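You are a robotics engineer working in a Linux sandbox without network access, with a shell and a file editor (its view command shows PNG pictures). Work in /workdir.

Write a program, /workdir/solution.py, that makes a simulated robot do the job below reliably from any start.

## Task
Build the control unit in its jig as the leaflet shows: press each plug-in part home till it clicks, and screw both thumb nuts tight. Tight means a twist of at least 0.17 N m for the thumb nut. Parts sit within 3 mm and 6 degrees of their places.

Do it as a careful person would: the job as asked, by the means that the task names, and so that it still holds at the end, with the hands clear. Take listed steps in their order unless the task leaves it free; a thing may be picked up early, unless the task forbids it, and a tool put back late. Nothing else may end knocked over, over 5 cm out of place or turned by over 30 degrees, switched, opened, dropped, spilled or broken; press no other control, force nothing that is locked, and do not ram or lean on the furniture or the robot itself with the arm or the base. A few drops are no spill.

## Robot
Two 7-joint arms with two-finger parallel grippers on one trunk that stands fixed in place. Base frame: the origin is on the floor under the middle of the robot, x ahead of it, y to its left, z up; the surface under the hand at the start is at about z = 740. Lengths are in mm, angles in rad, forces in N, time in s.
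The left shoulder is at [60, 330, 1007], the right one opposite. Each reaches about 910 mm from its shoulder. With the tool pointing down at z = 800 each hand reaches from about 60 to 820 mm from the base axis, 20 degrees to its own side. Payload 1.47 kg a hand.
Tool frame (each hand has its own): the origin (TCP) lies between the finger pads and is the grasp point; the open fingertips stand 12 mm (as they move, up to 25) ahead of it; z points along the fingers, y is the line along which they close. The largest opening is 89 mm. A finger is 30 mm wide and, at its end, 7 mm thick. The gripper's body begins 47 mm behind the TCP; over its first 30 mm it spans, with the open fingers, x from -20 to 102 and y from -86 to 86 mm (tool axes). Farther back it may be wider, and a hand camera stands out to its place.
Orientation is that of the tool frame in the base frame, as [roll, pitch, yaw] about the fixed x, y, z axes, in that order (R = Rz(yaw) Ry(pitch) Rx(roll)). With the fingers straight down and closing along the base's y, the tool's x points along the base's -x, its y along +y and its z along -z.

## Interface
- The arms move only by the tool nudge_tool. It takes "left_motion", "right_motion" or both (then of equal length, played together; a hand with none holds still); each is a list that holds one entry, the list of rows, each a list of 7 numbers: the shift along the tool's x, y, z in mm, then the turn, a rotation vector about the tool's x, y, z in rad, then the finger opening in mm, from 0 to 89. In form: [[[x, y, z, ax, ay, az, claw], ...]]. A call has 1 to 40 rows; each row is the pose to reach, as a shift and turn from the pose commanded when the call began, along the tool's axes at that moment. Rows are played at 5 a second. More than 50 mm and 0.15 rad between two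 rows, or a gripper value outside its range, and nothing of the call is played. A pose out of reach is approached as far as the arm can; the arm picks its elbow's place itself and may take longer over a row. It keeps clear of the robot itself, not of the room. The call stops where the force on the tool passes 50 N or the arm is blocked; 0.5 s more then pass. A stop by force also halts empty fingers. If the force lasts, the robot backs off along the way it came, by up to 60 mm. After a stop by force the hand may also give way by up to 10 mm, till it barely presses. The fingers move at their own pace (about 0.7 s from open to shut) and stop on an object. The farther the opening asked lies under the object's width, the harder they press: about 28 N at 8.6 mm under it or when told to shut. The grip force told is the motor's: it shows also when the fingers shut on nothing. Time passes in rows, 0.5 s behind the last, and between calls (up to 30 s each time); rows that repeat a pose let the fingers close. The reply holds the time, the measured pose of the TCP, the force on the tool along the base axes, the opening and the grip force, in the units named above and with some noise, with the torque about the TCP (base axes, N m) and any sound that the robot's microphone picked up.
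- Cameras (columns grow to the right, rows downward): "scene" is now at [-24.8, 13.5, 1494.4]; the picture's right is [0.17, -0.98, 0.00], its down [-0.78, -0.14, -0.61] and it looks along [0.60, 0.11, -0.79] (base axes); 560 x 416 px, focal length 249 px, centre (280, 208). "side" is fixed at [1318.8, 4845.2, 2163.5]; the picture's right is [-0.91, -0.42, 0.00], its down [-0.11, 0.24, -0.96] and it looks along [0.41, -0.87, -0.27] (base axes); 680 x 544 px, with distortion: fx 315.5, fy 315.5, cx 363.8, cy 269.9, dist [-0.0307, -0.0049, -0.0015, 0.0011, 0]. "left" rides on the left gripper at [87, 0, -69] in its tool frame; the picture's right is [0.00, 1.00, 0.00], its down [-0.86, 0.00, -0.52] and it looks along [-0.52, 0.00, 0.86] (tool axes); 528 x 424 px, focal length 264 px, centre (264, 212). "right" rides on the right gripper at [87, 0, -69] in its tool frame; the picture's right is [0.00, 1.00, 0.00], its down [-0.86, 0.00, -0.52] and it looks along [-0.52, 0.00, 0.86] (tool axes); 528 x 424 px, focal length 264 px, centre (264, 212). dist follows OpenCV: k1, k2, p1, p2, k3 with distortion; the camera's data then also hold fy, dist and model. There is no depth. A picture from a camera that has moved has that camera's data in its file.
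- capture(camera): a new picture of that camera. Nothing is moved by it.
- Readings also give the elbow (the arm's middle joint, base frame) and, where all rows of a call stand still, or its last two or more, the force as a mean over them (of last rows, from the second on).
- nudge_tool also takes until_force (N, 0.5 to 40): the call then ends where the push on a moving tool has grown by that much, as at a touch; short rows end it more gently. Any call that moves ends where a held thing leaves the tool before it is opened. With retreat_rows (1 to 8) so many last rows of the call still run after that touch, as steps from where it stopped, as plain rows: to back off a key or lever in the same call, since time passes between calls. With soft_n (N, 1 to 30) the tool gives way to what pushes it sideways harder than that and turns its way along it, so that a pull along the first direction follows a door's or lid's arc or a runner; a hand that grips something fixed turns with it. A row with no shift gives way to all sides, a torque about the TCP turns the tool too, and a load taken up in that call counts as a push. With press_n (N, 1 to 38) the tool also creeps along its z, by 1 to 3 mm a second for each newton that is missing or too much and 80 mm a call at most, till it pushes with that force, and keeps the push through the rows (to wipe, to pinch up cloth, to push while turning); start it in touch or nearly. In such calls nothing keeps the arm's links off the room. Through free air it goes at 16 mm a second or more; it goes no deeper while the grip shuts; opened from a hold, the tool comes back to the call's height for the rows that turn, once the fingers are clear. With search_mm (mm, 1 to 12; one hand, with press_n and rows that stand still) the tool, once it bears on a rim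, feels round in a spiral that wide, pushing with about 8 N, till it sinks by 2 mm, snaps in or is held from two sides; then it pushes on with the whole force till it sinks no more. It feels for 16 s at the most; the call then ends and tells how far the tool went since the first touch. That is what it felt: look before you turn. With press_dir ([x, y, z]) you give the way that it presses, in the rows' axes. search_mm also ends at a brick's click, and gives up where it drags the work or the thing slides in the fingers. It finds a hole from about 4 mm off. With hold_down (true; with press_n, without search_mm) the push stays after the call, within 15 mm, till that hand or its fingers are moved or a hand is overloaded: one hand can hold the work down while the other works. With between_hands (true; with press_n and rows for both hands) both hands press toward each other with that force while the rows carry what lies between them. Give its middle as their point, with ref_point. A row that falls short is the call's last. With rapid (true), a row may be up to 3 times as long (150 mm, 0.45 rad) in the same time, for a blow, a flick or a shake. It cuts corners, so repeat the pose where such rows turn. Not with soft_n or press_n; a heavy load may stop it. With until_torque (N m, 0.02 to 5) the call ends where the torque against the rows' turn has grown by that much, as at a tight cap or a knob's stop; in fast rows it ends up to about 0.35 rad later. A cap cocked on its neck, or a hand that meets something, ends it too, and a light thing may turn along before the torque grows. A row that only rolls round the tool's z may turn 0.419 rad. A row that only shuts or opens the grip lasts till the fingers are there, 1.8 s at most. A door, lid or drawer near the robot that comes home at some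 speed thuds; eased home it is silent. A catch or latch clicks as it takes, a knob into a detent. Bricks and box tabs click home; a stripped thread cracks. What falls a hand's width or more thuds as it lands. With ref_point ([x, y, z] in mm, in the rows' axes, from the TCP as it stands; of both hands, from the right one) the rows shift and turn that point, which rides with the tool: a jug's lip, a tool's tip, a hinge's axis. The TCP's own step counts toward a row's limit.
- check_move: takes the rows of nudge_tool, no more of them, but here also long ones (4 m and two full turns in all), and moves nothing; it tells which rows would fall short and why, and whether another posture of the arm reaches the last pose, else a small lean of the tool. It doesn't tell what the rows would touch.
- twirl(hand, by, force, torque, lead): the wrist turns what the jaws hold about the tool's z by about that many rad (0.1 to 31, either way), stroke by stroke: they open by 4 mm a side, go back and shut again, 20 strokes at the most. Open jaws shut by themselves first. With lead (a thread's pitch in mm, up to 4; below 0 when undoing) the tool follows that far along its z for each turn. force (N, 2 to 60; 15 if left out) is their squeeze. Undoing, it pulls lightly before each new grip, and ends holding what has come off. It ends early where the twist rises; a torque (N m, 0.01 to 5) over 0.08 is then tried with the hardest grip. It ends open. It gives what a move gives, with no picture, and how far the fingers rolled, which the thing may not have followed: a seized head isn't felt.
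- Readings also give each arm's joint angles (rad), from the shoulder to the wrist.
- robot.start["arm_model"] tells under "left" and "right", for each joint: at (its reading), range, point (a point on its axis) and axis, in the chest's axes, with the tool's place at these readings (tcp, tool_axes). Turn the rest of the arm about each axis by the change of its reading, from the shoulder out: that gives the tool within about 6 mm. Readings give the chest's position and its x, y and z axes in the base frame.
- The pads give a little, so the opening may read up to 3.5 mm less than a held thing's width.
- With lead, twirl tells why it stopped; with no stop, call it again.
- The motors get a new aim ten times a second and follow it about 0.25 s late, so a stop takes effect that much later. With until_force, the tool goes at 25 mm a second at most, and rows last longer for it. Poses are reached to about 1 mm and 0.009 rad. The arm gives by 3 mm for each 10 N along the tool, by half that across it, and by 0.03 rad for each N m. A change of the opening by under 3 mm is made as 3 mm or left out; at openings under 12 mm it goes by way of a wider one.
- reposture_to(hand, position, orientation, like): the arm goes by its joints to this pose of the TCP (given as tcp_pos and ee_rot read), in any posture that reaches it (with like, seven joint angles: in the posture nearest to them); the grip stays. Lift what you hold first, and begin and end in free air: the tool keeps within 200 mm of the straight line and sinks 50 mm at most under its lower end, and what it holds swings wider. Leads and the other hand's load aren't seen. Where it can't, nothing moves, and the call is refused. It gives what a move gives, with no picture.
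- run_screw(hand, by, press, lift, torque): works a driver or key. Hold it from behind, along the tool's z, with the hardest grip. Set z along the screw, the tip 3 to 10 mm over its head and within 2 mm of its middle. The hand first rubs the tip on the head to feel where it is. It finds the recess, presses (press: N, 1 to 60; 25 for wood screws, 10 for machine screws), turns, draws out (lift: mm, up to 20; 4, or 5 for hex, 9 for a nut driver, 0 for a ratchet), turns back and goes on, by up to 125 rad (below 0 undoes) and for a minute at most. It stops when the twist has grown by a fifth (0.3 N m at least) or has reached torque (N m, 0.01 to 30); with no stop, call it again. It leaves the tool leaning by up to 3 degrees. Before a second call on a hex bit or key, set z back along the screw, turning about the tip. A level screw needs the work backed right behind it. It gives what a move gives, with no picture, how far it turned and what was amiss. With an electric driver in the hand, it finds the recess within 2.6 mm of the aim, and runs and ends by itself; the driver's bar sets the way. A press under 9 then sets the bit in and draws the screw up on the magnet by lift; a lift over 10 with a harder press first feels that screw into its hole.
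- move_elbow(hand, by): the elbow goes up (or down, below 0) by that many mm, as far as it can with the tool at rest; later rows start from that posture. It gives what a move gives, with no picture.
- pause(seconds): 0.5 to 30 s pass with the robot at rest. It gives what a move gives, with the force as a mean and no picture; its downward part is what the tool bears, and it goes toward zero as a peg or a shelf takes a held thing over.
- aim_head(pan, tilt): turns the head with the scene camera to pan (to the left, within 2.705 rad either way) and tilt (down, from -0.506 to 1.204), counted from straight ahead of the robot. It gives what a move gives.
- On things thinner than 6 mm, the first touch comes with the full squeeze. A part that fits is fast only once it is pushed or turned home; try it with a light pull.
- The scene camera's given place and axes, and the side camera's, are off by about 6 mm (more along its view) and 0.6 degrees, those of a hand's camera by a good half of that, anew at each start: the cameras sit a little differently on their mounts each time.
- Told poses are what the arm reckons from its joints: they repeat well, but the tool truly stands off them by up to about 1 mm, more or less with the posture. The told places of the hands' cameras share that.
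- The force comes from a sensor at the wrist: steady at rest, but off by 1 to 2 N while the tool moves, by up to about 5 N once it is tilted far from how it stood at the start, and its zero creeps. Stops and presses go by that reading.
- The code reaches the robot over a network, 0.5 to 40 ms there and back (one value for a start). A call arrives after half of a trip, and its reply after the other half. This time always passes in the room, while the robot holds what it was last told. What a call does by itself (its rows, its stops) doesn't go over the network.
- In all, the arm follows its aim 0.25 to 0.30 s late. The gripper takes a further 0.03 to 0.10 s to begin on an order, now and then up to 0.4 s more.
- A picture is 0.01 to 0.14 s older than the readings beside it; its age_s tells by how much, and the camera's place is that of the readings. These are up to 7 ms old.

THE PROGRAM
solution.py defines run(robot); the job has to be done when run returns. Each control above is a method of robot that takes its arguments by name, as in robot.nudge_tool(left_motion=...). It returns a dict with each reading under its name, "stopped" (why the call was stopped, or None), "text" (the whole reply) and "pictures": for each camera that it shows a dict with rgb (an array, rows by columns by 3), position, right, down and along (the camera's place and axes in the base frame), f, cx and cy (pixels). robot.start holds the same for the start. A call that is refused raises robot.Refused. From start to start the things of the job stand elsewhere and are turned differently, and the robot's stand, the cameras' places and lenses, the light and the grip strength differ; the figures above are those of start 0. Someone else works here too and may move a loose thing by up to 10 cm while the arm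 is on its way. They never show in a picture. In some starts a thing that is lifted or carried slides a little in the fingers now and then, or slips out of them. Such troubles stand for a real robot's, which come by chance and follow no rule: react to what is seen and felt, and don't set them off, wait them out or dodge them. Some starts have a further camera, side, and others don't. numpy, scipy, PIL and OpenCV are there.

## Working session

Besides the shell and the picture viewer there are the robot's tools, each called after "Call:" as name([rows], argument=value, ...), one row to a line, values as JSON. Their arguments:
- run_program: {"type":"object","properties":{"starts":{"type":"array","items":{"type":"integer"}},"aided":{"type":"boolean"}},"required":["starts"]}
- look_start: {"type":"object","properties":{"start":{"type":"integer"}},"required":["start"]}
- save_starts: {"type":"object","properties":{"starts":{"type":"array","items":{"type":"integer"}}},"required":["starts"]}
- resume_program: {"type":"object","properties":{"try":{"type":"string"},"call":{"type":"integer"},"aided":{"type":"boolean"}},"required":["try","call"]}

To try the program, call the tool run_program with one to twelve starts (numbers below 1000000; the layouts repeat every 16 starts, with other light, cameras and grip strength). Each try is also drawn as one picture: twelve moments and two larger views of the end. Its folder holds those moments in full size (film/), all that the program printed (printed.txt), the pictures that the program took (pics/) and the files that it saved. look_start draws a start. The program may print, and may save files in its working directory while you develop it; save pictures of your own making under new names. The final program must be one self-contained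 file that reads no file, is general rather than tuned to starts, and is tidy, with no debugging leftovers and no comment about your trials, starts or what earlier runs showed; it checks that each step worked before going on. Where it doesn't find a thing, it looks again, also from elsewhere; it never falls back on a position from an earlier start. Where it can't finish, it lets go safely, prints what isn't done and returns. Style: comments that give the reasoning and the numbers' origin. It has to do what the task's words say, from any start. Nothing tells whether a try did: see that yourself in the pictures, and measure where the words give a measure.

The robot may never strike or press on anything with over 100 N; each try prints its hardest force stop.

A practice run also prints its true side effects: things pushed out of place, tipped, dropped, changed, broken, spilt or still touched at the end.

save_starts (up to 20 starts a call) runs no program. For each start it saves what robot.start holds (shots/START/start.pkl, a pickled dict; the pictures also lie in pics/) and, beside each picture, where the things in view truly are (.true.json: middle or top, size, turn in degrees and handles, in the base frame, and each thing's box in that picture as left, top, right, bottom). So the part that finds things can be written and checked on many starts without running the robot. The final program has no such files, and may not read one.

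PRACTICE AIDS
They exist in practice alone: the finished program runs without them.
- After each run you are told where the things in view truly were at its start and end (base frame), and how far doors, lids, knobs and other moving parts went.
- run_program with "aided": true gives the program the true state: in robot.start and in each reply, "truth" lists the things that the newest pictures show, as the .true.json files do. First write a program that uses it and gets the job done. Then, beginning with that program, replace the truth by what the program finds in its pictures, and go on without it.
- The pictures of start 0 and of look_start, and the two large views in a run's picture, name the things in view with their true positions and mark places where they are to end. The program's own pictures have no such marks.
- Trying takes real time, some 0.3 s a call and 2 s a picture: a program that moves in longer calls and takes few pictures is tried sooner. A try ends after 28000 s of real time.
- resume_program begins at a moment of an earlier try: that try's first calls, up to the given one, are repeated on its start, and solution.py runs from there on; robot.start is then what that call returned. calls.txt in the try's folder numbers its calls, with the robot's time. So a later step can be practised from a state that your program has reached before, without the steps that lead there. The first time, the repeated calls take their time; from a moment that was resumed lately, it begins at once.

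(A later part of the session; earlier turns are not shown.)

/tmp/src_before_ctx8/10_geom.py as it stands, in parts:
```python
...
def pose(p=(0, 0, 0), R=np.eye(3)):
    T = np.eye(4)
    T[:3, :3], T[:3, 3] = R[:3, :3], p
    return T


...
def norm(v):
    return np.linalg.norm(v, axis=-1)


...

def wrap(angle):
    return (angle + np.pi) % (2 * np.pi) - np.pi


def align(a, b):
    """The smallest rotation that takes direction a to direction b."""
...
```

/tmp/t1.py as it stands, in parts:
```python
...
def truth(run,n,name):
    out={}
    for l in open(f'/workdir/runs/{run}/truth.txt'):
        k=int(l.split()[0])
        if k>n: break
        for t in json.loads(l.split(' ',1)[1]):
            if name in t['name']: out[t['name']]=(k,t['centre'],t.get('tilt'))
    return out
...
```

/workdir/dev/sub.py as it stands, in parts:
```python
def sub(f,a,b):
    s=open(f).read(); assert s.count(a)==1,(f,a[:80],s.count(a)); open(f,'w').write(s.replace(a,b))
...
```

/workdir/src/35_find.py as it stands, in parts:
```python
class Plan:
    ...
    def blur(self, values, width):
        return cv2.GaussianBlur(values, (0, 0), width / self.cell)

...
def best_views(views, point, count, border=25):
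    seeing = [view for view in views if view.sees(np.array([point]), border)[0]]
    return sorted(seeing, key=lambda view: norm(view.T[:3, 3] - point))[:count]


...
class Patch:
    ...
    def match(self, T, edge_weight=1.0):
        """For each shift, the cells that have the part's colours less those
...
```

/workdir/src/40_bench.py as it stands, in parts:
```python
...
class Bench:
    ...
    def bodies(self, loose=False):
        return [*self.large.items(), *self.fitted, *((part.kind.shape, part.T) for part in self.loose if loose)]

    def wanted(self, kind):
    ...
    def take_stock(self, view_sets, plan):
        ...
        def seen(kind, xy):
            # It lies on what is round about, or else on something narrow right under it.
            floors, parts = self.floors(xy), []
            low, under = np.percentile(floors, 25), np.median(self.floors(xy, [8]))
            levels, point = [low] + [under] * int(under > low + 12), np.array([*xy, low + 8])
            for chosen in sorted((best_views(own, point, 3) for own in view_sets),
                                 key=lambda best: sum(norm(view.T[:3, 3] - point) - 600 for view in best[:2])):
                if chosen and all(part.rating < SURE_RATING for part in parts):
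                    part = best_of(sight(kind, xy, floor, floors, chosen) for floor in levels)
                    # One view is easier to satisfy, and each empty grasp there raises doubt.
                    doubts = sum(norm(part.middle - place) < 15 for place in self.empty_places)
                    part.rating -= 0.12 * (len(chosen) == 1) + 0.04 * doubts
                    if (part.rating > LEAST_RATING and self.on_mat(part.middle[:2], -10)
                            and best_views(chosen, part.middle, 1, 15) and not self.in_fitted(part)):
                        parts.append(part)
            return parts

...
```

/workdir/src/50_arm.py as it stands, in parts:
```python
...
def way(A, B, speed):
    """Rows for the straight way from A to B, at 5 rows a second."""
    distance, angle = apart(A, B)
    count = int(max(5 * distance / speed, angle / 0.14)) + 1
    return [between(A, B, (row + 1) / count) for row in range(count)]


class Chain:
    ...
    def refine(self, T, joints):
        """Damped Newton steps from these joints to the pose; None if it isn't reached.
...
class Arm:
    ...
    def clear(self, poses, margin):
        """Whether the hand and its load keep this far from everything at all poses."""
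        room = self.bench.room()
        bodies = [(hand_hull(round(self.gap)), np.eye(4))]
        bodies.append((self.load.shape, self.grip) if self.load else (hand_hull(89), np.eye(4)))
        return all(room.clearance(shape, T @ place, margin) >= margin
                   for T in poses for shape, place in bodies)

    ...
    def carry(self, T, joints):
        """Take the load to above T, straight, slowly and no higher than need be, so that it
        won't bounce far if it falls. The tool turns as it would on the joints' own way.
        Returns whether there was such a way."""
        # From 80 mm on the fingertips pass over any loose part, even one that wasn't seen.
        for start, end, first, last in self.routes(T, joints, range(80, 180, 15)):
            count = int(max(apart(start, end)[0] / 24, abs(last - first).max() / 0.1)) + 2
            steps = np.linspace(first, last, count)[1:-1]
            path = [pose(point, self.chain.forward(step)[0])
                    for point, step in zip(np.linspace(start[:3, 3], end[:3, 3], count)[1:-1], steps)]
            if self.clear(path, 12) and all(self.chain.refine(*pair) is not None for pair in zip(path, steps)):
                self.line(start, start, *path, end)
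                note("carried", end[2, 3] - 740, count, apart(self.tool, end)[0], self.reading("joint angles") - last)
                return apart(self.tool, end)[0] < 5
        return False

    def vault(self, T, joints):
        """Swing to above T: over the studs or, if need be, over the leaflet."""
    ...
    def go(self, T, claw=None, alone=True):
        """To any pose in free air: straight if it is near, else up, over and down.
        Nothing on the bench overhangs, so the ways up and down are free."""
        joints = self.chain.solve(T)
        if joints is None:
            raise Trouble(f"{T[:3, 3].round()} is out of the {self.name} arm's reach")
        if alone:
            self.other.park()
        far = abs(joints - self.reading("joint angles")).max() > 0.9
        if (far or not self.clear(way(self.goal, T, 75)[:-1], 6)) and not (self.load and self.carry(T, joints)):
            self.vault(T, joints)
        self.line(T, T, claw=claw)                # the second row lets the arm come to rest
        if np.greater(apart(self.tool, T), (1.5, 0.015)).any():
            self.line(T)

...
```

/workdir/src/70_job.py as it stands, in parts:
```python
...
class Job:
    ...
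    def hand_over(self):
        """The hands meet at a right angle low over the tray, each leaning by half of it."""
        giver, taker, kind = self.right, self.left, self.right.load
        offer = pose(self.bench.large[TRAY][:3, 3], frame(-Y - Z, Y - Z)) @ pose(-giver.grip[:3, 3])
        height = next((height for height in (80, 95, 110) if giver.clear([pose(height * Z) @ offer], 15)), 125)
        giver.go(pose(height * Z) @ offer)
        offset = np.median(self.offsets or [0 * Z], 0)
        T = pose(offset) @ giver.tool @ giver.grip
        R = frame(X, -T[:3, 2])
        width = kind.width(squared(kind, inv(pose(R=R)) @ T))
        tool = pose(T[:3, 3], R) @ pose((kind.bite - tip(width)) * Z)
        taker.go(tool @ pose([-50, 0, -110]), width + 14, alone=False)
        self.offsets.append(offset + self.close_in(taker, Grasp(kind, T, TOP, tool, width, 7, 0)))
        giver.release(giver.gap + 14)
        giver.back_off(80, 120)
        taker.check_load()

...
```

```bash
cd /workdir && python - <<'EOF'
import glob,re,numpy as np,collections
out=[]
for f in glob.glob('runs/02[02]_*/log.txt')+glob.glob('runs/018_*/log.txt'):
    k=None;h=None
    for l in open(f):
        m=re.match(r'\[(\d+)\] take (.*) (left|right) cost',l)
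        if m: k=m[2].split()[-1]
        m=re.match(r'\[(\d+)\] (lowered|searched) \[(.*)\]',l)
        if m: h=float(m[3].split()[2])
        m=re.match(r'\[(\d+)\] pressed (.*)',l)
        if m and k=='link': out.append((h,m[2]))
print(sorted(out))
EOF
sed -n '/^\[88[0-9]\]/,/^\[91/p' runs/022_start94/log.txt | cut -c1-160
```

```text
[(-0.0, '-9.84 False'), (0.5, '-8.34 True'), (0.6, '-0.73 True'), (0.6, '-8.66 True'), (0.8, '-0.12 True'), (0.8, '-0.36 True'), (0.8, '-3.7 True'), (0.9, '-0.52 True'), (0.9, '-7.83 True'), (1.0, '-0.25 True'), (1.0, '-1.47 True'), (1.0, '-3.21 True'), (1.0, '-7.59 False'), (1.1, '-0.52 True'), (1.1, '-1.47 True'), (1.2, '-3.5 True'), (1.2, '-6.52 True'), (1.3, '0.77 True'), (1.4, '-1.63 True'), (1.4, '-3.53 True'), (1.4, '-7.69 False'), (1.4, '0.61 True'), (1.5, '-7.46 False'), (1.5, '-8.01 False'), (1.5, '0.6 True'), (1.6, '0.22 True'), (1.7, '-0.38 True'), (1.7, '-1.95 True'), (1.7, '-5.63 True'), (1.7, '0.83 True'), (1.8, '-2.83 True'), (1.8, '0.24 True'), (1.8, '0.26 True'), (1.9, '-0.61 True'), (1.9, '-5.02 True'), (1.9, '0.65 True'), (1.9, '0.81 True'), (2.0, '-1.24 True'), (2.0, '-7.06 True'), (2.0, '1.16 True'), (2.1, '-0.01 True'), (2.1, '-1.7 True'), (2.2, '0.79 True'), (2.2, '1.12 True'), (2.2, '2.78 True'), (2.3, '-7.08 True'), (2.3, '-8.52 False'), (2.4, '-1.25 True'), (2.4, '-2.32 True'), (2.6, '-2.43 True'), (2.7, '-2.67 True'), (3.7, '-5.24 False'), (5.9, '4.29 True'), (7.3, '-1.58 True'), (7.8, '-0.95 False'), (8.9, '-0.44 True')]
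[882] held bus link [-2.4 -3.5 -2.3 -3.8 -2.3 -4.1] [ 0.3 -0.  -1.8] [-0.    -0.014 -0.   ]
[882] refit 0.29 [-1.1  0.  -0.2] [ 0.    -0.     0.008]
[882] base
[885] lowered [ 0.6 -0.3  3.7]
[886] bear 10 {} [0.7 1.5 7.5] [461.  261.6 806.7] False
[887] bear 18 {} [-2.6  1.5 17.8] [460.9 261.8 806.4] False
[888] bear 24 {} [-1.9  1.4 22.9] [460.8 261.8 805.7] False
[889] bear 29 {} [-2.6  1.1 28.4] [460.9 261.6 803.3] False
[890] bear 34 {} [-2.1  1.1 34.6] [460.9 262.  797.8] False
[891] bear 38 {} [-1.8  0.3 38.1] [460.9 262.  797.7] False
[892] bear 38 {} [ 1.3  0.7 35.8] [460.9 262.  797.7] False
[893] bear 1 {} [-1.3  0.6  0.5] [460.7 261.9 798. ] False
[893] pressed -5.24 False
[898] bear 10 {} [ 0.7  0.7 10.9] [466.9 261.4 817.9] False
[899] bear 18 {} [ 1.   0.9 17.3] [467.5 261.4 817.4] False
[900] bear 24 {} [ 0.2  0.5 22.4] [468.5 261.3 817. ] False
[901] bear 29 {} [-0.6  2.3 29.7] [468.8 261.3 816.8] False
[902] bear 34 {} [-0.4  0.2 34.1] [469.  261.4 816.6] False
[903] bear 38 {} [-1.1  1.2 38. ] [469.  261.3 816.3] False
[904] bear 38 {} [-1.5  1.3 39.5] [469.3 261.3 816.2] False
[905] bear 1 {} [-0.3  1.7  2.2] [466.2 261.2 817.6] False
bus link: it isn't home
[919] take bus link left cost 3.14 rating 0.13 moved [ 2.3 -1.  -2.6] [ 0.    -0.    -0.024]
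```

```bash
cd /workdir && python - <<'EOF'
import sys; sys.path.insert(0,'dev')
from sub import sub
sub('src/10_geom.py','''def wrap(angle):
    return (angle + np.pi) % (2 * np.pi) - np.pi


''','')
sub('src/40_bench.py','''        return [*self.large.items(), *self.fitted, *((part.kind.shape, part.T) for part in self.loose if loose)]
''','''        parts = [(part.kind.shape, part.T) for part in self.loose if loose]
        return [*self.large.items(), *self.fitted, *parts]
''')
sub('src/40_bench.py','''            for chosen in sorted((best_views(own, point, 3) for own in view_sets),
                                 key=lambda best: sum(norm(view.T[:3, 3] - point) - 600 for view in best[:2])):
''','''            for chosen in sorted((best_views(own, point, 3) for own in view_sets), key=lambda best:
                                 sum(norm(view.T[:3, 3] - point) - 600 for view in best[:2])):
''')
sub('src/50_arm.py','''            if self.clear(path, 12) and all(self.chain.refine(*pair) is not None for pair in zip(path, steps)):
''','''            reached = (self.chain.refine(*pair) is not None for pair in zip(path, steps))
            if self.clear(path, 12) and all(reached):
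''')
sub('src/50_arm.py','''        if (far or not self.clear(way(self.goal, T, 75)[:-1], 6)) and not (self.load and self.carry(T, joints)):
            self.vault(T, joints)
''','''        if far or not self.clear(way(self.goal, T, 75)[:-1], 6):
            if not (self.load and self.carry(T, joints)):
                self.vault(T, joints)
''')
sub('src/70_job.py','''        height = next((height for height in (80, 95, 110) if giver.clear([pose(height * Z) @ offer], 15)), 125)
        giver.go(pose(height * Z) @ offer)
''','''        offers = [pose(height * Z) @ offer for height in (80, 95, 110, 125)]
        giver.go(next((offer for offer in offers if giver.clear([offer], 15)), offers[-1]))
''')
s=open('src/35_find.py').read()
if not s.startswith('\n\n'): open('src/35_find.py','w').write('\n'+s)
EOF
dev/final.sh; python dev/names.py x; grep -n "^class Plan" -B3 solution.py; df -h /workdir | tail -1; du -sh runs
```

```text
2236 solution.py
unused ['BOARD_TOP', 'COVER_TOP', 'fuse', 'run']
unused attrs set() set()
585-            self.T = pose(step[:3]) @ about(pivot, turn(step[3:])) @ self.T
586-
587-
588:class Plan:
/dev/vda        252G   12G   70G  15% /
11G	runs
```

```bash
cd /workdir; cp solution.py /tmp/solution_023.py; mkdir -p keep; cp solution.py keep/solution_023.py
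```

```text
(no output)
```

Call:
run_program(starts=[200,201,202,203,204,205,206,207,208,209])

```text
start 200: the program ran to its end; ended at 2215 s after 1164 calls; force stops 0; side effects: none; picture: runs/023_start200/film.png
truly, at the start (base frame, mm): copper block middle [339.0, 12.0, 744.0], turned -13.0 degrees; power board middle [444.0, 589.0, 752.0], turned 87.0 degrees; unit cover middle [692.0, 586.0, 769.0], turned -73.0 degrees; white spacer middle [681.0, -105.0, 761.0], turned -142.0 degrees; white spacer middle [521.0, 104.0, 761.0], turned -61.0 degrees; black relay middle [667.0, 2.0, 754.0], turned 2.0 degrees; orange relay middle [578.0, -231.0, 754.0], turned 40.0 degrees; black relay middle [751.0, -128.0, 754.0], turned -38.0 degrees; black relay middle [363.0, 84.0, 754.0], turned 135.0 degrees; yellow fuse middle [693.0, 173.0, 742.0], turned -62.0 degrees; red fuse middle [694.0, 224.0, 742.0], turned -95.0 degrees; green fuse middle [650.0, 141.0, 742.0], turned 84.0 degrees; blue fuse middle [682.0, -44.0, 742.0], turned 1.0 degrees; bus link middle [362.0, 211.0, 746.0], turned 33.0 degrees; bus link middle [673.0, 272.0, 746.0], turned -148.0 degrees; logic module middle [575.0, -142.0, 750.0], turned -67.0 degrees
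truly, at the end (base frame, mm): power board middle [509.0, 249.0, 772.0], turned -90.0 degrees; unit cover middle [510.0, 250.0, 795.0], turned -90.0 degrees; thumb nut middle [515.0, 334.0, 813.0], turned 48.0 degrees; thumb nut middle [515.0, 166.0, 813.0], turned 44.0 degrees; unit case middle [504.0, 250.0, 781.0], turned -90.0 degrees
capacitor: the fingers met something on their way to the capacitor
capacitor: the right arm stopped: stopped in row 5 (right hand): the held thing left the tool; the commanded pose is now the measured one
capacitor: the fingers met something on their way to the capacitor
capacitor: the right arm stopped: stopped in row 25 (right hand): the held thing left the tool; the commanded pose is now the measured one
black relay: the right arm stopped: stopped in row 14 (right hand): the held thing left the tool; the commanded pose is now the measured one
black relay: the right arm stopped: stopped in row 14 (right hand): the held thing left the tool; the commanded pose is now the measured one
bus link: the left arm stopped: stopped in row 11 (left hand): the held thing left the tool; the commanded pose is now the measured one
The control unit is built.

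start 201: the program ran to its end; ended at 1904 s after 1006 calls; force stops 0; side effects: none; picture: runs/023_start201/film.png
truly, at the start (base frame, mm): copper block middle [758.0, 153.0, 744.0], turned -8.0 degrees; power board middle [514.0, 487.0, 752.0], turned -120.0 degrees; unit cover middle [775.0, 470.0, 769.0], turned 11.0 degrees; white spacer middle [395.0, -101.0, 761.0], turned 11.0 degrees; white spacer middle [400.0, 83.0, 761.0], turned 64.0 degrees; black relay middle [636.0, -76.0, 760.0], turned 0.0 degrees; orange relay middle [501.0, -170.0, 760.0], turned 156.0 degrees; black relay middle [625.0, -298.0, 754.0], turned 102.0 degrees; black relay middle [496.0, -287.0, 754.0], turned 116.0 degrees; yellow fuse middle [431.0, -61.0, 748.0], turned -178.0 degrees; red fuse middle [673.0, -11.0, 747.0], turned 0.0 degrees; green fuse middle [417.0, 224.0, 742.0], turned -14.0 degrees; blue fuse middle [502.0, -25.0, 748.0], turned -169.0 degrees; bus link middle [687.0, -67.0, 748.0], turned -44.0 degrees; bus link middle [717.0, -119.0, 746.0], turned -94.0 degrees; logic module middle [757.0, -39.0, 744.0], turned 60.0 degrees
truly, at the end (base frame, mm): unit cover middle [560.0, 199.0, 795.0], turned -90.0 degrees; thumb nut middle [565.0, 284.0, 813.0], turned -10.0 degrees; thumb nut middle [565.0, 116.0, 813.0], turned -59.0 degrees
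power board: the left arm stopped: stopped in row 5 (left hand): the held thing left the tool; the commanded pose is now the measured one
The control unit is built.

start 202: the program ran to its end; ended at 2008 s after 1066 calls; force stops 0; side effects: none; picture: runs/023_start202/film.png
truly, at the start (base frame, mm): copper block middle [688.0, -246.0, 750.0], turned -90.0 degrees; power board middle [545.0, 405.0, 752.0], turned -92.0 degrees; unit cover middle [762.0, 492.0, 769.0], turned 146.0 degrees; white spacer middle [535.0, -358.0, 761.0], turned 139.0 degrees; white spacer middle [493.0, -144.0, 767.0], turned -99.0 degrees; black relay middle [767.0, -289.0, 754.0], turned -133.0 degrees; orange relay middle [742.0, -121.0, 756.0], turned 0.0 degrees; black relay middle [657.0, -318.0, 754.0], turned -111.0 degrees; black relay middle [632.0, 3.0, 754.0], turned 113.0 degrees; yellow fuse middle [442.0, -313.0, 742.0], turned -93.0 degrees; red fuse middle [753.0, -229.0, 742.0], turned 157.0 degrees; green fuse middle [529.0, -72.0, 748.0], turned -51.0 degrees; blue fuse middle [465.0, 48.0, 742.0], turned -135.0 degrees; bus link middle [785.0, 110.0, 746.0], turned -106.0 degrees; bus link middle [564.0, -171.0, 752.0], turned 68.0 degrees; logic module middle [492.0, -16.0, 749.0], turned 43.0 degrees
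truly, at the end (base frame, mm): unit cover middle [609.0, 150.0, 795.0], turned -90.0 degrees; thumb nut middle [615.0, 66.0, 813.0], turned -17.0 degrees; thumb nut middle [615.0, 234.0, 813.0], turned -93.0 degrees
The control unit is built.

start 203: the program ran to its end; ended at 1951 s after 1060 calls; force stops 0; side effects: none; picture: runs/023_start203/film.png
truly, at the start (base frame, mm): copper block middle [735.0, -71.0, 744.0], turned 80.0 degrees; power board middle [417.0, 456.0, 752.0], turned -91.0 degrees; unit cover middle [629.0, 563.0, 769.0], turned 73.0 degrees; white spacer middle [451.0, -120.0, 767.0], turned -41.0 degrees; white spacer middle [704.0, -265.0, 761.0], turned 81.0 degrees; black relay middle [536.0, 46.0, 756.0], turned 117.0 degrees; orange relay middle [686.0, 92.0, 754.0], turned -147.0 degrees; black relay middle [633.0, 275.0, 754.0], turned -24.0 degrees; black relay middle [401.0, -13.0, 760.0], turned 168.0 degrees; yellow fuse middle [353.0, 135.0, 742.0], turned -1.0 degrees; red fuse middle [345.0, 306.0, 742.0], turned -168.0 degrees; green fuse middle [345.0, 79.0, 742.0], turned -158.0 degrees; blue fuse middle [622.0, -305.0, 742.0], turned 25.0 degrees; bus link middle [619.0, 62.0, 746.0], turned -10.0 degrees; bus link middle [536.0, -238.0, 750.0], turned -90.0 degrees; logic module middle [757.0, -183.0, 744.0], turned -76.0 degrees
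truly, at the end (base frame, mm): power board middle [510.0, 199.0, 772.0], turned -90.0 degrees; unit cover middle [509.0, 199.0, 795.0], turned -90.0 degrees; thumb nut middle [515.0, 116.0, 813.0], turned 106.0 degrees; thumb nut middle [515.0, 284.0, 813.0], turned 159.0 degrees; unit case middle [505.0, 200.0, 781.0], turned -90.0 degrees
The control unit is built.

start 204: the program ran to its end; ended at 2060 s after 1085 calls; force stops 0; side effects: none; picture: runs/023_start204/film.png
truly, at the start (base frame, mm): copper block middle [514.0, -209.0, 744.0], turned 37.0 degrees; power board middle [476.0, 617.0, 752.0], turned -80.0 degrees; unit cover middle [686.0, 677.0, 769.0], turned 180.0 degrees; white spacer middle [773.0, 32.0, 761.0], turned -105.0 degrees; white spacer middle [620.0, -216.0, 761.0], turned -66.0 degrees; black relay middle [528.0, 7.0, 760.0], turned 46.0 degrees; orange relay middle [737.0, -139.0, 754.0], turned -84.0 degrees; black relay middle [514.0, -75.0, 760.0], turned -75.0 degrees; black relay middle [444.0, -157.0, 754.0], turned 9.0 degrees; yellow fuse middle [660.0, 59.0, 748.0], turned -86.0 degrees; red fuse middle [445.0, -39.0, 748.0], turned -77.0 degrees; green fuse middle [771.0, -22.0, 742.0], turned -93.0 degrees; blue fuse middle [502.0, 81.0, 748.0], turned -26.0 degrees; bus link middle [541.0, -129.0, 752.0], turned -98.0 degrees; bus link middle [418.0, 228.0, 746.0], turned 68.0 degrees; logic module middle [722.0, 63.0, 744.0], turned 39.0 degrees
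truly, at the end (base frame, mm): unit cover middle [559.0, 299.0, 795.0], turned -90.0 degrees; thumb nut middle [565.0, 216.0, 813.0], turned -3.0 degrees; thumb nut middle [565.0, 384.0, 813.0], turned -96.0 degrees; unit case middle [554.0, 300.0, 781.0], turned -90.0 degrees
capacitor: the capacitor is no longer where it was
yellow fuse: no hand can get at the yellow fuse
blue fuse: the left hand didn't get the blue fuse
The control unit is built.

start 205: the program ran to its end; ended at 2008 s after 1085 calls; force stops 0; side effects: none; picture: runs/023_start205/film.png
truly, at the start (base frame, mm): copper block middle [586.0, -154.0, 750.0], turned 82.0 degrees; power board middle [464.0, 514.0, 752.0], turned -115.0 degrees; unit cover middle [742.0, 492.0, 769.0], turned 6.0 degrees; white spacer middle [654.0, 112.0, 761.0], turned 91.0 degrees; white spacer middle [355.0, 247.0, 761.0], turned 119.0 degrees; black relay middle [522.0, 20.0, 760.0], turned 79.0 degrees; orange relay middle [745.0, -178.0, 754.0], turned 30.0 degrees; black relay middle [624.0, -55.0, 759.0], turned 0.0 degrees; black relay middle [370.0, 65.0, 754.0], turned -62.0 degrees; yellow fuse middle [681.0, -223.0, 742.0], turned -126.0 degrees; red fuse middle [698.0, 115.0, 742.0], turned 92.0 degrees; green fuse middle [336.0, 311.0, 742.0], turned 129.0 degrees; blue fuse middle [653.0, 154.0, 742.0], turned -164.0 degrees; bus link middle [425.0, -315.0, 746.0], turned 39.0 degrees; bus link middle [661.0, -157.0, 746.0], turned -103.0 degrees; logic module middle [477.0, -85.0, 750.0], turned -127.0 degrees
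truly, at the end (base frame, mm): power board middle [511.0, 200.0, 772.0], turned -90.0 degrees; unit cover middle [510.0, 200.0, 795.0], turned -90.0 degrees; thumb nut middle [515.0, 116.0, 813.0], turned 12.0 degrees; thumb nut middle [515.0, 284.0, 813.0], turned -109.0 degrees; unit case middle [505.0, 200.0, 781.0], turned -90.0 degrees
logic module: the fingers met something on their way to the logic module
logic module: the fingers met something on their way to the logic module
capacitor: the capacitor is another way round than it seemed
capacitor: the capacitor is another way round than it seemed
capacitor: the capacitor is another way round than it seemed
capacitor: the capacitor is another way round than it seemed
The control unit is built.

start 206: the program ran to its end; ended at 1870 s after 1001 calls; force stops 0; side effects: none; picture: runs/023_start206/film.png
truly, at the start (base frame, mm): copper block middle [514.0, -179.0, 744.0], turned -3.0 degrees; power board middle [460.0, 576.0, 752.0], turned -17.0 degrees; unit cover middle [735.0, 604.0, 769.0], turned -136.0 degrees; white spacer middle [683.0, 155.0, 761.0], turned 149.0 degrees; white spacer middle [670.0, 65.0, 761.0], turned 166.0 degrees; black relay middle [475.0, 20.0, 760.0], turned 69.0 degrees; orange relay middle [384.0, 88.0, 760.0], turned 165.0 degrees; black relay middle [655.0, 334.0, 754.0], turned 104.0 degrees; black relay middle [703.0, -107.0, 754.0], turned 104.0 degrees; yellow fuse middle [628.0, -91.0, 745.0], turned 0.0 degrees; red fuse middle [655.0, 262.0, 742.0], turned -80.0 degrees; green fuse middle [642.0, 216.0, 742.0], turned 162.0 degrees; blue fuse middle [363.0, 146.0, 742.0], turned -57.0 degrees; bus link middle [575.0, 0.0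, 752.0], turned -179.0 degrees; bus link middle [594.0, -206.0, 746.0], turned -44.0 degrees; logic module middle [432.0, -39.0, 750.0], turned -160.0 degrees
truly, at the end (base frame, mm): unit cover middle [509.0, 301.0, 795.0], turned -90.0 degrees; thumb nut middle [515.0, 216.0, 813.0], turned 83.0 degrees; thumb nut middle [515.0, 384.0, 813.0], turned 134.0 degrees; unit case middle [504.0, 300.0, 781.0], turned -90.0 degrees
blue fuse: the blue fuse slipped out of the right hand
cover: the left arm stopped: stopped in row 10 (left hand): the held thing left the tool; the commanded pose is now the measured one
The control unit is built.

start 207: the program ran to its end; ended at 2223 s after 1202 calls; force stops 0; side effects: none; picture: runs/023_start207/film.png
truly, at the start (base frame, mm): copper block middle [514.0, -205.0, 744.0], turned -55.0 degrees; power board middle [464.0, 554.0, 752.0], turned -80.0 degrees; unit cover middle [711.0, 662.0, 769.0], turned 124.0 degrees; white spacer middle [398.0, 50.0, 761.0], turned 128.0 degrees; white spacer middle [588.0, 124.0, 767.0], turned 2.0 degrees; black relay middle [416.0, 306.0, 754.0], turned -21.0 degrees; orange relay middle [685.0, 27.0, 754.0], turned -41.0 degrees; black relay middle [793.0, -25.0, 754.0], turned -132.0 degrees; black relay middle [394.0, -21.0, 754.0], turned -95.0 degrees; yellow fuse middle [650.0, -38.0, 748.0], turned -176.0 degrees; red fuse middle [714.0, 173.0, 742.0], turned -106.0 degrees; green fuse middle [504.0, 125.0, 748.0], turned 74.0 degrees; blue fuse middle [778.0, 32.0, 742.0], turned 163.0 degrees; bus link middle [726.0, 367.0, 746.0], turned 134.0 degrees; bus link middle [780.0, 197.0, 746.0], turned -27.0 degrees; logic module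 middle [694.0, -182.0, 744.0], turned 69.0 degrees
truly, at the end (base frame, mm): unit cover middle [560.0, 300.0, 795.0], turned -91.0 degrees; thumb nut middle [565.0, 216.0, 813.0], turned 96.0 degrees; unit case middle [554.0, 300.0, 781.0], turned -90.0 degrees
orange relay: the left arm stopped: stopped in row 9 (left hand): the held thing left the tool; the commanded pose is now the measured one
orange relay: the orange relay is another way round than it seemed
cover: the cover slipped out of the left hand
thumb nut: the left arm stopped: stopped in row 7 (left hand): the held thing left the tool; the commanded pose is now the measured one
The control unit is built.

start 208: the program ran to its end; ended at 1932 s after 1020 calls; force stops 0; side effects: none; picture: runs/023_start208/film.png
truly, at the start (base frame, mm): copper block middle [724.0, 120.0, 744.0], turned -114.0 degrees; power board middle [527.0, 569.0, 752.0], turned -99.0 degrees; unit cover middle [747.0, 615.0, 769.0], turned -73.0 degrees; white spacer middle [453.0, -157.0, 746.0], turned 174.0 degrees; white spacer middle [738.0, 170.0, 761.0], turned 84.0 degrees; black relay middle [412.0, 326.0, 754.0], turned 117.0 degrees; orange relay middle [703.0, -208.0, 754.0], turned 108.0 degrees; black relay middle [676.0, -38.0, 759.0], turned 0.0 degrees; black relay middle [569.0, -142.0, 758.0], turned -84.0 degrees; yellow fuse middle [442.0, 111.0, 748.0], turned -170.0 degrees; red fuse middle [515.0, 15.0, 748.0], turned -168.0 degrees; green fuse middle [668.0, 286.0, 746.0], turned 0.0 degrees; blue fuse middle [386.0, -21.0, 742.0], turned -173.0 degrees; bus link middle [468.0, -192.0, 746.0], turned 100.0 degrees; bus link middle [711.0, 235.0, 746.0],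 turned -138.0 degrees; logic module middle [402.0, 28.0, 744.0], turned 112.0 degrees
truly, at the end (base frame, mm): unit cover middle [560.0, 300.0, 795.0], turned -90.0 degrees; thumb nut middle [565.0, 215.0, 813.0], turned 143.0 degrees; thumb nut middle [565.0, 383.0, 813.0], turned 77.0 degrees; unit case middle [554.0, 299.0, 781.0], turned -90.0 degrees
black relay: the right arm stopped: stopped in row 17 (right hand): the held thing left the tool; the commanded pose is now the measured one
The control unit is built.

start 209: the program ran to its end; ended at 1831 s after 996 calls; force stops 0; side effects: none; picture: runs/023_start209/film.png
truly, at the start (base frame, mm): copper block middle [737.0, -53.0, 747.0], turned 150.0 degrees; power board middle [571.0, 632.0, 752.0], turned -175.0 degrees; unit cover middle [811.0, 587.0, 769.0], turned 57.0 degrees; white spacer middle [484.0, 256.0, 761.0], turned -18.0 degrees; white spacer middle [740.0, 195.0, 761.0], turned 68.0 degrees; black relay middle [436.0, 206.0, 754.0], turned -57.0 degrees; orange relay middle [484.0, 70.0, 760.0], turned 159.0 degrees; black relay middle [643.0, -195.0, 754.0], turned -68.0 degrees; black relay middle [656.0, -112.0, 760.0], turned -120.0 degrees; yellow fuse middle [819.0, -31.0, 742.0], turned 63.0 degrees; red fuse middle [475.0, 152.0, 742.0], turned -110.0 degrees; green fuse middle [469.0, 113.0, 742.0], turned -5.0 degrees; blue fuse middle [448.0, -88.0, 742.0], turned 50.0 degrees; bus link middle [475.0, 325.0, 746.0], turned -73.0 degrees; bus link middle [770.0, 327.0, 746.0], turned -24.0 degrees; logic module middle [467.0, 0.0, 749.0], turned -41.0 degrees
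truly, at the end (base frame, mm): unit cover middle [610.0, 248.0, 795.0], turned -90.0 degrees; thumb nut middle [615.0, 166.0, 813.0], turned 59.0 degrees; thumb nut middle [615.0, 334.0, 813.0], turned -144.0 degrees
The control unit is built.
```

```bash
cd /workdir; ls runs/023_start207 runs/023_start207/film | head -30 | tr '\n' ' '; ls runs/023_start207/pics | grep png | tail -5; tail -5 runs/023_start207/calls.txt | cut -c1-200
```

```text
runs/023_start207: calls.txt film film.png pics printed.txt solution.py  runs/023_start207/film: 00_0s.png 01_58s.png 02_141s.png 03_197s.png 04_316s.png 05_486s.png 06_764s.png 07_996s.png 08_1228s.png 09_1439s.png 10_1820s.png 11_2223s.png 971_left.png
984_left.png
987_left.png
989_left.png
991_left.png
1198 2217.2 s nudge_tool
1199 2218.4 s nudge_tool
1200 2219.5 s nudge_tool
1201 2221.8 s reposture_to
1202 2222.8 s nudge_tool
```

View /workdir/runs/023_start207/film.png

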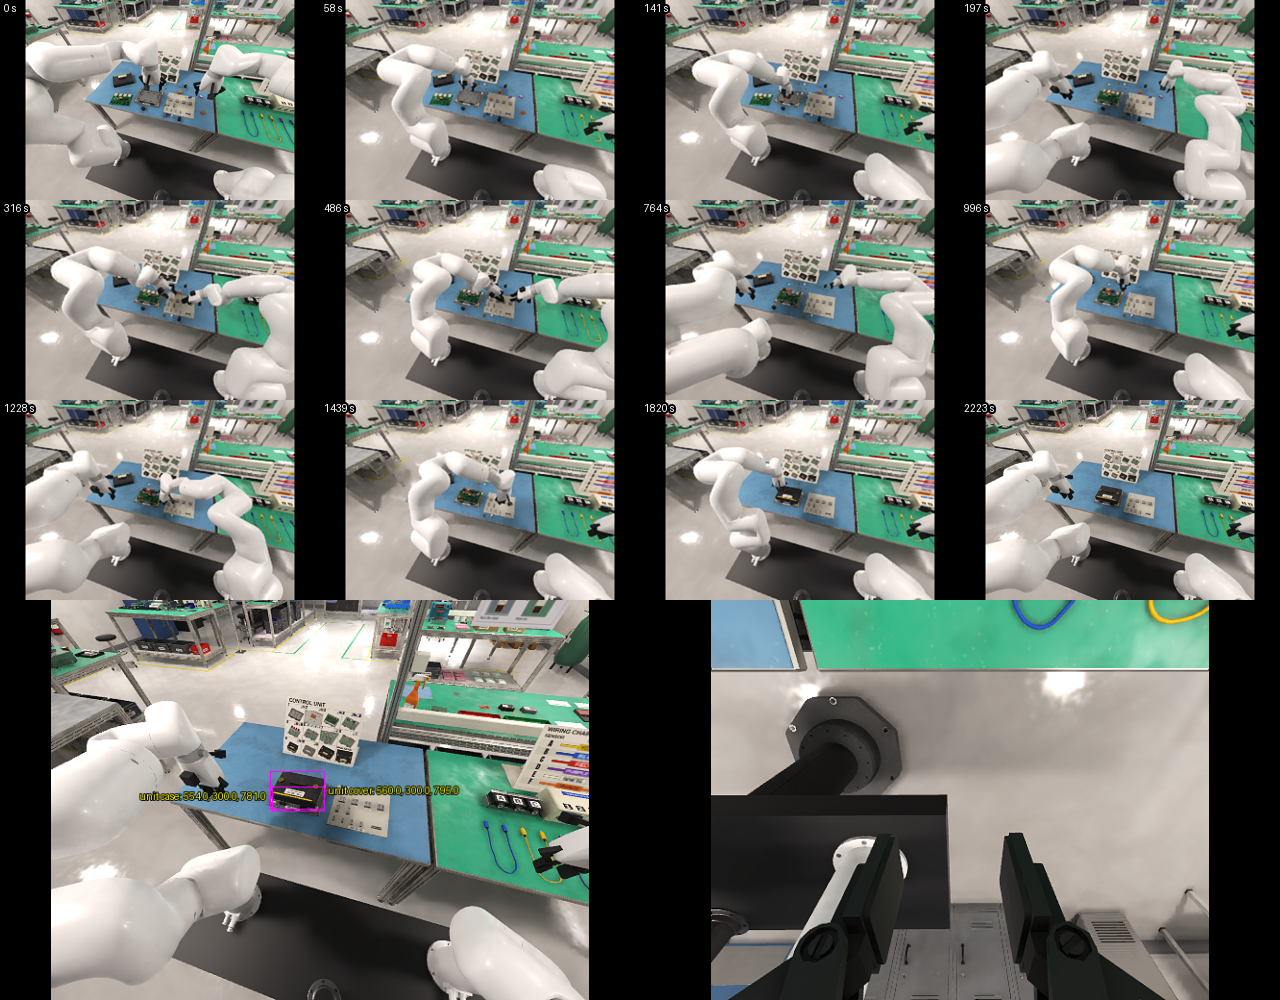

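```bash
cd /workdir && cat > dev/verify.py <<'EOF'
"""verify.py RUN: v/inside.png = last hand views of the open unit; v/ends.png = zoomed end state"""
import sys,glob,json,cv2,numpy as np
ins,ends=[],[]
for d in sorted(glob.glob(f'/workdir/runs/{sys.argv[1]}_*')):
    F=sorted(glob.glob(d+'/pics/*_left.png'),key=lambda f:int(f.split('/')[-1].split('_')[0]))
    for f in F[::-1]:
        im=cv2.imread(f); h=cv2.cvtColor(cv2.blur(im,(3,3)),cv2.COLOR_BGR2HSV)
        m=(h[...,0]>60)&(h[...,0]<88)&(h[...,1]>110)&(h[...,2]>40)
        if m.mean()>0.07: break
    k=F.index(f); im=cv2.imread(F[k-2]); im=(255*(im/255.)**0.8).astype(np.uint8)
    cv2.putText(im,d[-3:]+' '+F[k-2].split('/')[-1][:-9],(4,18),0,0.6,(0,255,255),2); ins.append(im)
    e=cv2.imread(sorted(glob.glob(d+'/film/*.png'))[-1]); s=e.shape[1]/560
    e=cv2.resize(e[int(150*s):int(250*s),int(205*s):int(345*s)],(420,300),interpolation=cv2.INTER_CUBIC)
    cv2.putText(e,d[-3:],(4,18),0,0.6,(0,255,255),2); ends.append(e)
def grid(L,c):
    L=L+[np.zeros_like(L[0])]*(-len(L)%c); return np.vstack([np.hstack(L[i:i+c]) for i in range(0,len(L),c)])
cv2.imwrite('/workdir/v/inside1.png',grid(ins[:6],3)); cv2.imwrite('/workdir/v/inside2.png',grid(ins[6:],2)); cv2.imwrite('/workdir/v/ends.png',grid(ends,4))
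EOF
python dev/verify.py 023
```

```text
(no output)
```

View /workdir/v/ends.png

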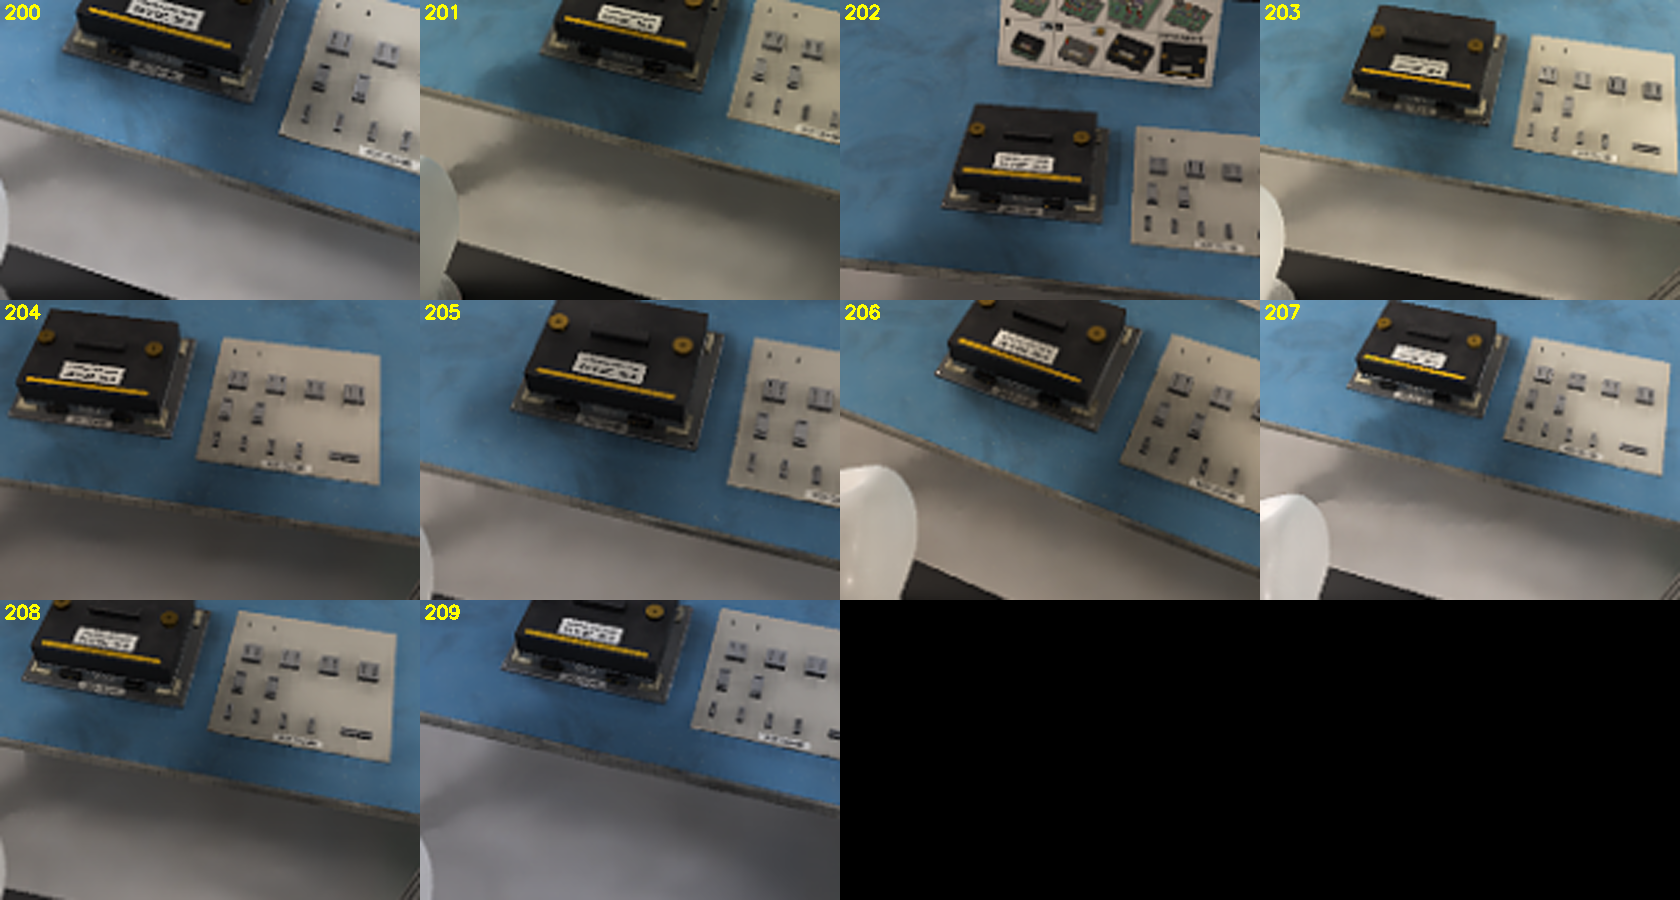

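View /workdir/v/inside1.png

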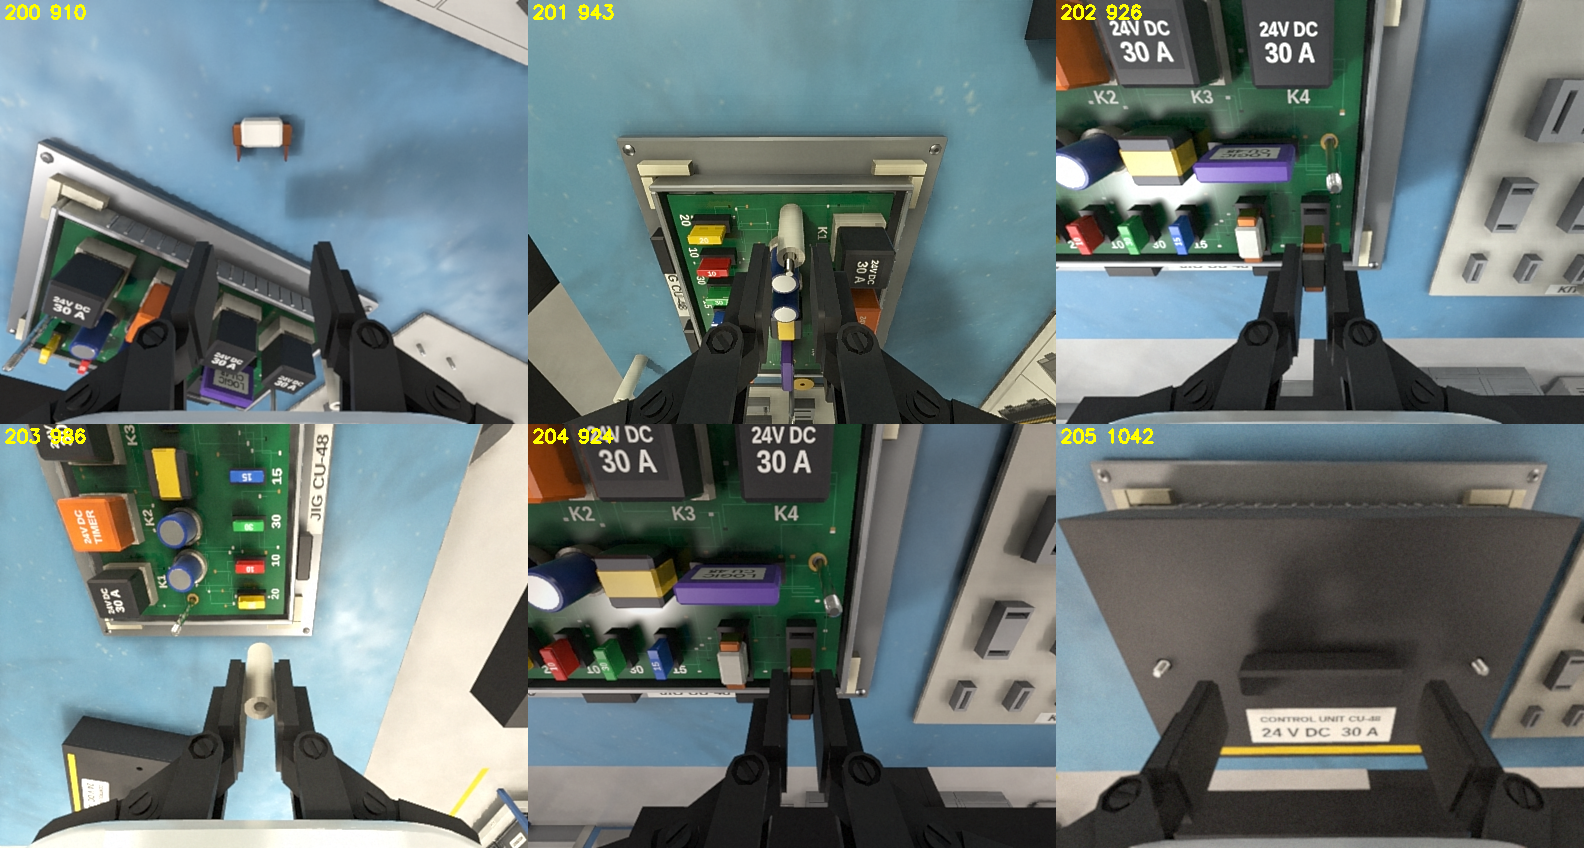

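```bash
cd /workdir && head -c 500 runs/022_start98/truth.txt; echo; python - <<'EOF'
import glob,ast,collections,numpy as np,re
D=collections.defaultdict(list)
for d in sorted(glob.glob('runs/022_*')+glob.glob('runs/018_*')):
    log=open(d+'/log.txt').read()
    m=re.findall(r'\[(\d+)\] take spacer',log); c=re.findall(r'\[(\d+)\] after cover',log)
    if not m or not c: continue
    seen={}; board=None
    for l in open(d+'/truth.txt'):
        n,rest=l.split(' ',1)
        if not int(m[0])<=int(n)<=int(c[0]): continue
        L=[ast.literal_eval(x) for x in re.findall(r"\('[^)]*\)",rest)]
        for t in L:
            if t[0]=='power board': board=np.array(t[1])
        for t in L:
            if board is not None:
                o=np.array(t[1])-board
                if abs(o[0])<70 and abs(o[1])<100: seen[(t[0],round(o[0]/12),round(o[1]/12))]=(o,t[2],t[3])
    for k,v in seen.items(): D[k[0]].append(v)
for k,v in D.items():
    print(k,len(v),'z',collections.Counter(int(x[0][2]) for x in v).most_common(4),'yaw',collections.Counter(round(x[1]/5)*5 for x in v).most_common(3),'tilt',collections.Counter(x[2] for x in v).most_common(3))
EOF
```

```text
5 [{"name": "copper block", "centre": [677.0, 54.0, 744.0], "size": [40.0, 30.0, 8.0], "yaw": 7.0, "tilt": 0, "foot_top_z": [740.0, 748.0]}, {"name": "power board", "centre": [457.0, 603.0, 752.0], "size": [196.0, 138.0, 24.0], "yaw": -120.0, "tilt": 0, "foot_top_z": [740.0, 764.0]}, {"name": "unit cover", "centre": [759.0, 534.0, 769.0], "size": [210.0, 154.0, 58.0], "yaw": 111.0, "tilt": 0, "foot_top_z": [740.0, 798.0]}, {"name": "white spacer", "centre": [461.0, -155.0, 767.0], "size": [14.0,
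```

```bash
cd /workdir && cat > dev/seated.py <<'EOF'
import glob,json,collections,numpy as np,re,sys
D=collections.defaultdict(list)
for d in sorted(sum((glob.glob(f'runs/{r}_*') for r in sys.argv[1:]),[])):
    log=open(d+'/log.txt').read()
    m=re.findall(r'\[(\d+)\] take spacer',log); c=re.findall(r'\[(\d+)\] after cover',log)
    if not m or not c: continue
    seen={}; board=None
    for l in open(d+'/truth.txt'):
        n,rest=l.split(' ',1)
        if not int(m[0])<=int(n)<=int(c[0]): continue
        L=json.loads(rest)
        for t in L:
            if t['name']=='power board': board=np.array(t['centre'])
        for t in L:
            if board is not None and 'centre' in t:
                o=np.array(t['centre'])-board
                if abs(o[0])<70 and abs(o[1])<100:
                    key=next((k for k in seen if k[0]==t['name'] and abs(k[1]-o[1])<12),(t['name'],o[1])); seen[key]=(o,t.get('yaw'),t.get('tilt'))
    for k,v in seen.items(): D[k[0]].append(v)
for k,v in D.items():
    print(k,len(v),'z',collections.Counter(int(x[0][2]) for x in v).most_common(4),'yaw',collections.Counter(round((x[1] or 0)/5)*5 for x in v).most_common(3),'tilt',collections.Counter(x[2] for x in v).most_common(3))
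EOF
python dev/seated.py 018 020 022
```

```text
copper block 24 z [(-16, 24)] yaw [(90, 13), (-90, 11)] tilt [(0, 24)]
power board 25 z [(0, 25)] yaw [(-90, 25)] tilt [(0, 25)]
black relay 75 z [(8, 73), (9, 2)] yaw [(-90, 71), (90, 4)] tilt [(0, 58), (1, 17)]
orange relay 25 z [(8, 23), (9, 2)] yaw [(-90, 24), (90, 1)] tilt [(0, 19), (1, 5), (2, 1)]
yellow fuse 25 z [(1, 19), (0, 6)] yaw [(-90, 25)] tilt [(0, 13), (1, 12)]
red fuse 25 z [(1, 21), (0, 4)] yaw [(-90, 23), (90, 2)] tilt [(1, 14), (0, 11)]
green fuse 25 z [(1, 22), (0, 3)] yaw [(-90, 25)] tilt [(1, 13), (0, 12)]
blue fuse 25 z [(1, 20), (0, 4), (2, 1)] yaw [(-90, 24), (90, 1)] tilt [(1, 16), (0, 9)]
bus link 50 z [(2, 50)] yaw [(-90, 46), (90, 4)] tilt [(0, 50)]
logic module 25 z [(8, 25)] yaw [(90, 24), (-90, 1)] tilt [(0, 20), (1, 4), (2, 1)]
blue capacitor 44 z [(6, 44)] yaw [(-15, 6), (-150, 5), (-135, 5)] tilt [(0, 31), (1, 10), (2, 3)]
unit case 13 z [(9, 13)] yaw [(-90, 13)] tilt [(0, 13)]
white spacer 78 z [(11, 50), (110, 13), (111, 9), (85, 3)] yaw [(110, 5), (-160, 5), (20, 4)] tilt [(0, 65), (1, 9), (180, 4)]
unit cover 36 z [(23, 25), (95, 4), (94, 4), (81, 2)] yaw [(-90, 36)] tilt [(0, 34), (1, 2)]
```

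```bash
cd /workdir && ls v | grep -i -E "leaf" | head; ls runs | head -30 | tr '\n' ' '; ls runs/00[1-6]*/pics | grep -c png; grep -n -i "leaf" dev/*.py | cut -c1-140 | head
```

```text
002_start0 003_start0 004_start16 004_start17 004_start18 005_start0 006_start0 007_start32 008_start33 008_start34 008_start35 008_start36 008_start37 008_start38 008_start39 008_start40 008_start41 008_start42 008_start43 008_start44 009_start45 009_start46 009_start47 010_start32 010_start34 011_start32 012_start34 012_start46 013_start34 013_start36 294
dev/ck.py:5:    R.update(JIG=JIG,TRAY=TRAY,LEAFLET=LEAFLET,robot=None); R.update({f'st{i}':s for i,s in enumerate(STEPS)})
dev/collect.py:24:    look('left',[830,170,820],330,150,50,'leaf')
dev/det.py:7:        Ts.append(find_leaflet([V['right'][2],V['left'][3],V['left'][8],V['leaf'][0]],Plan((680,-200),(960,500),6),740).T); pic
dev/det.py:11:    b.large=dict(zip((JIG,TRAY,BOARD,COVER,LEAFLET),Ts)); b.find_mat(V['left']+V['right'])
dev/lib.py:91:    V['leaf']=[mk(e,A['left']) for e in D['views']['leaf']]
dev/plan.py:6:    d=ST[s]; b=Bench(); b.large=dict(zip((JIG,TRAY,BOARD,COVER,LEAFLET),d['large'])); b.rim=d['rim']
dev/tail_dev.py:8:    R.update(JIG=JIG,TRAY=TRAY,LEAFLET=LEAFLET,robot=_G['robot']); R.update({f'st{i}':s for i,s in enumerate(STEPS)}); ret
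dev/tail_survey.py:23:        V['leaf']=[]
dev/tail_survey.py:26:            L.go(pose(eye-Rt@CAMERA[:3,3],Rt)); V['leaf'].append(L.look()); print(L.reading('joint angles'))
```

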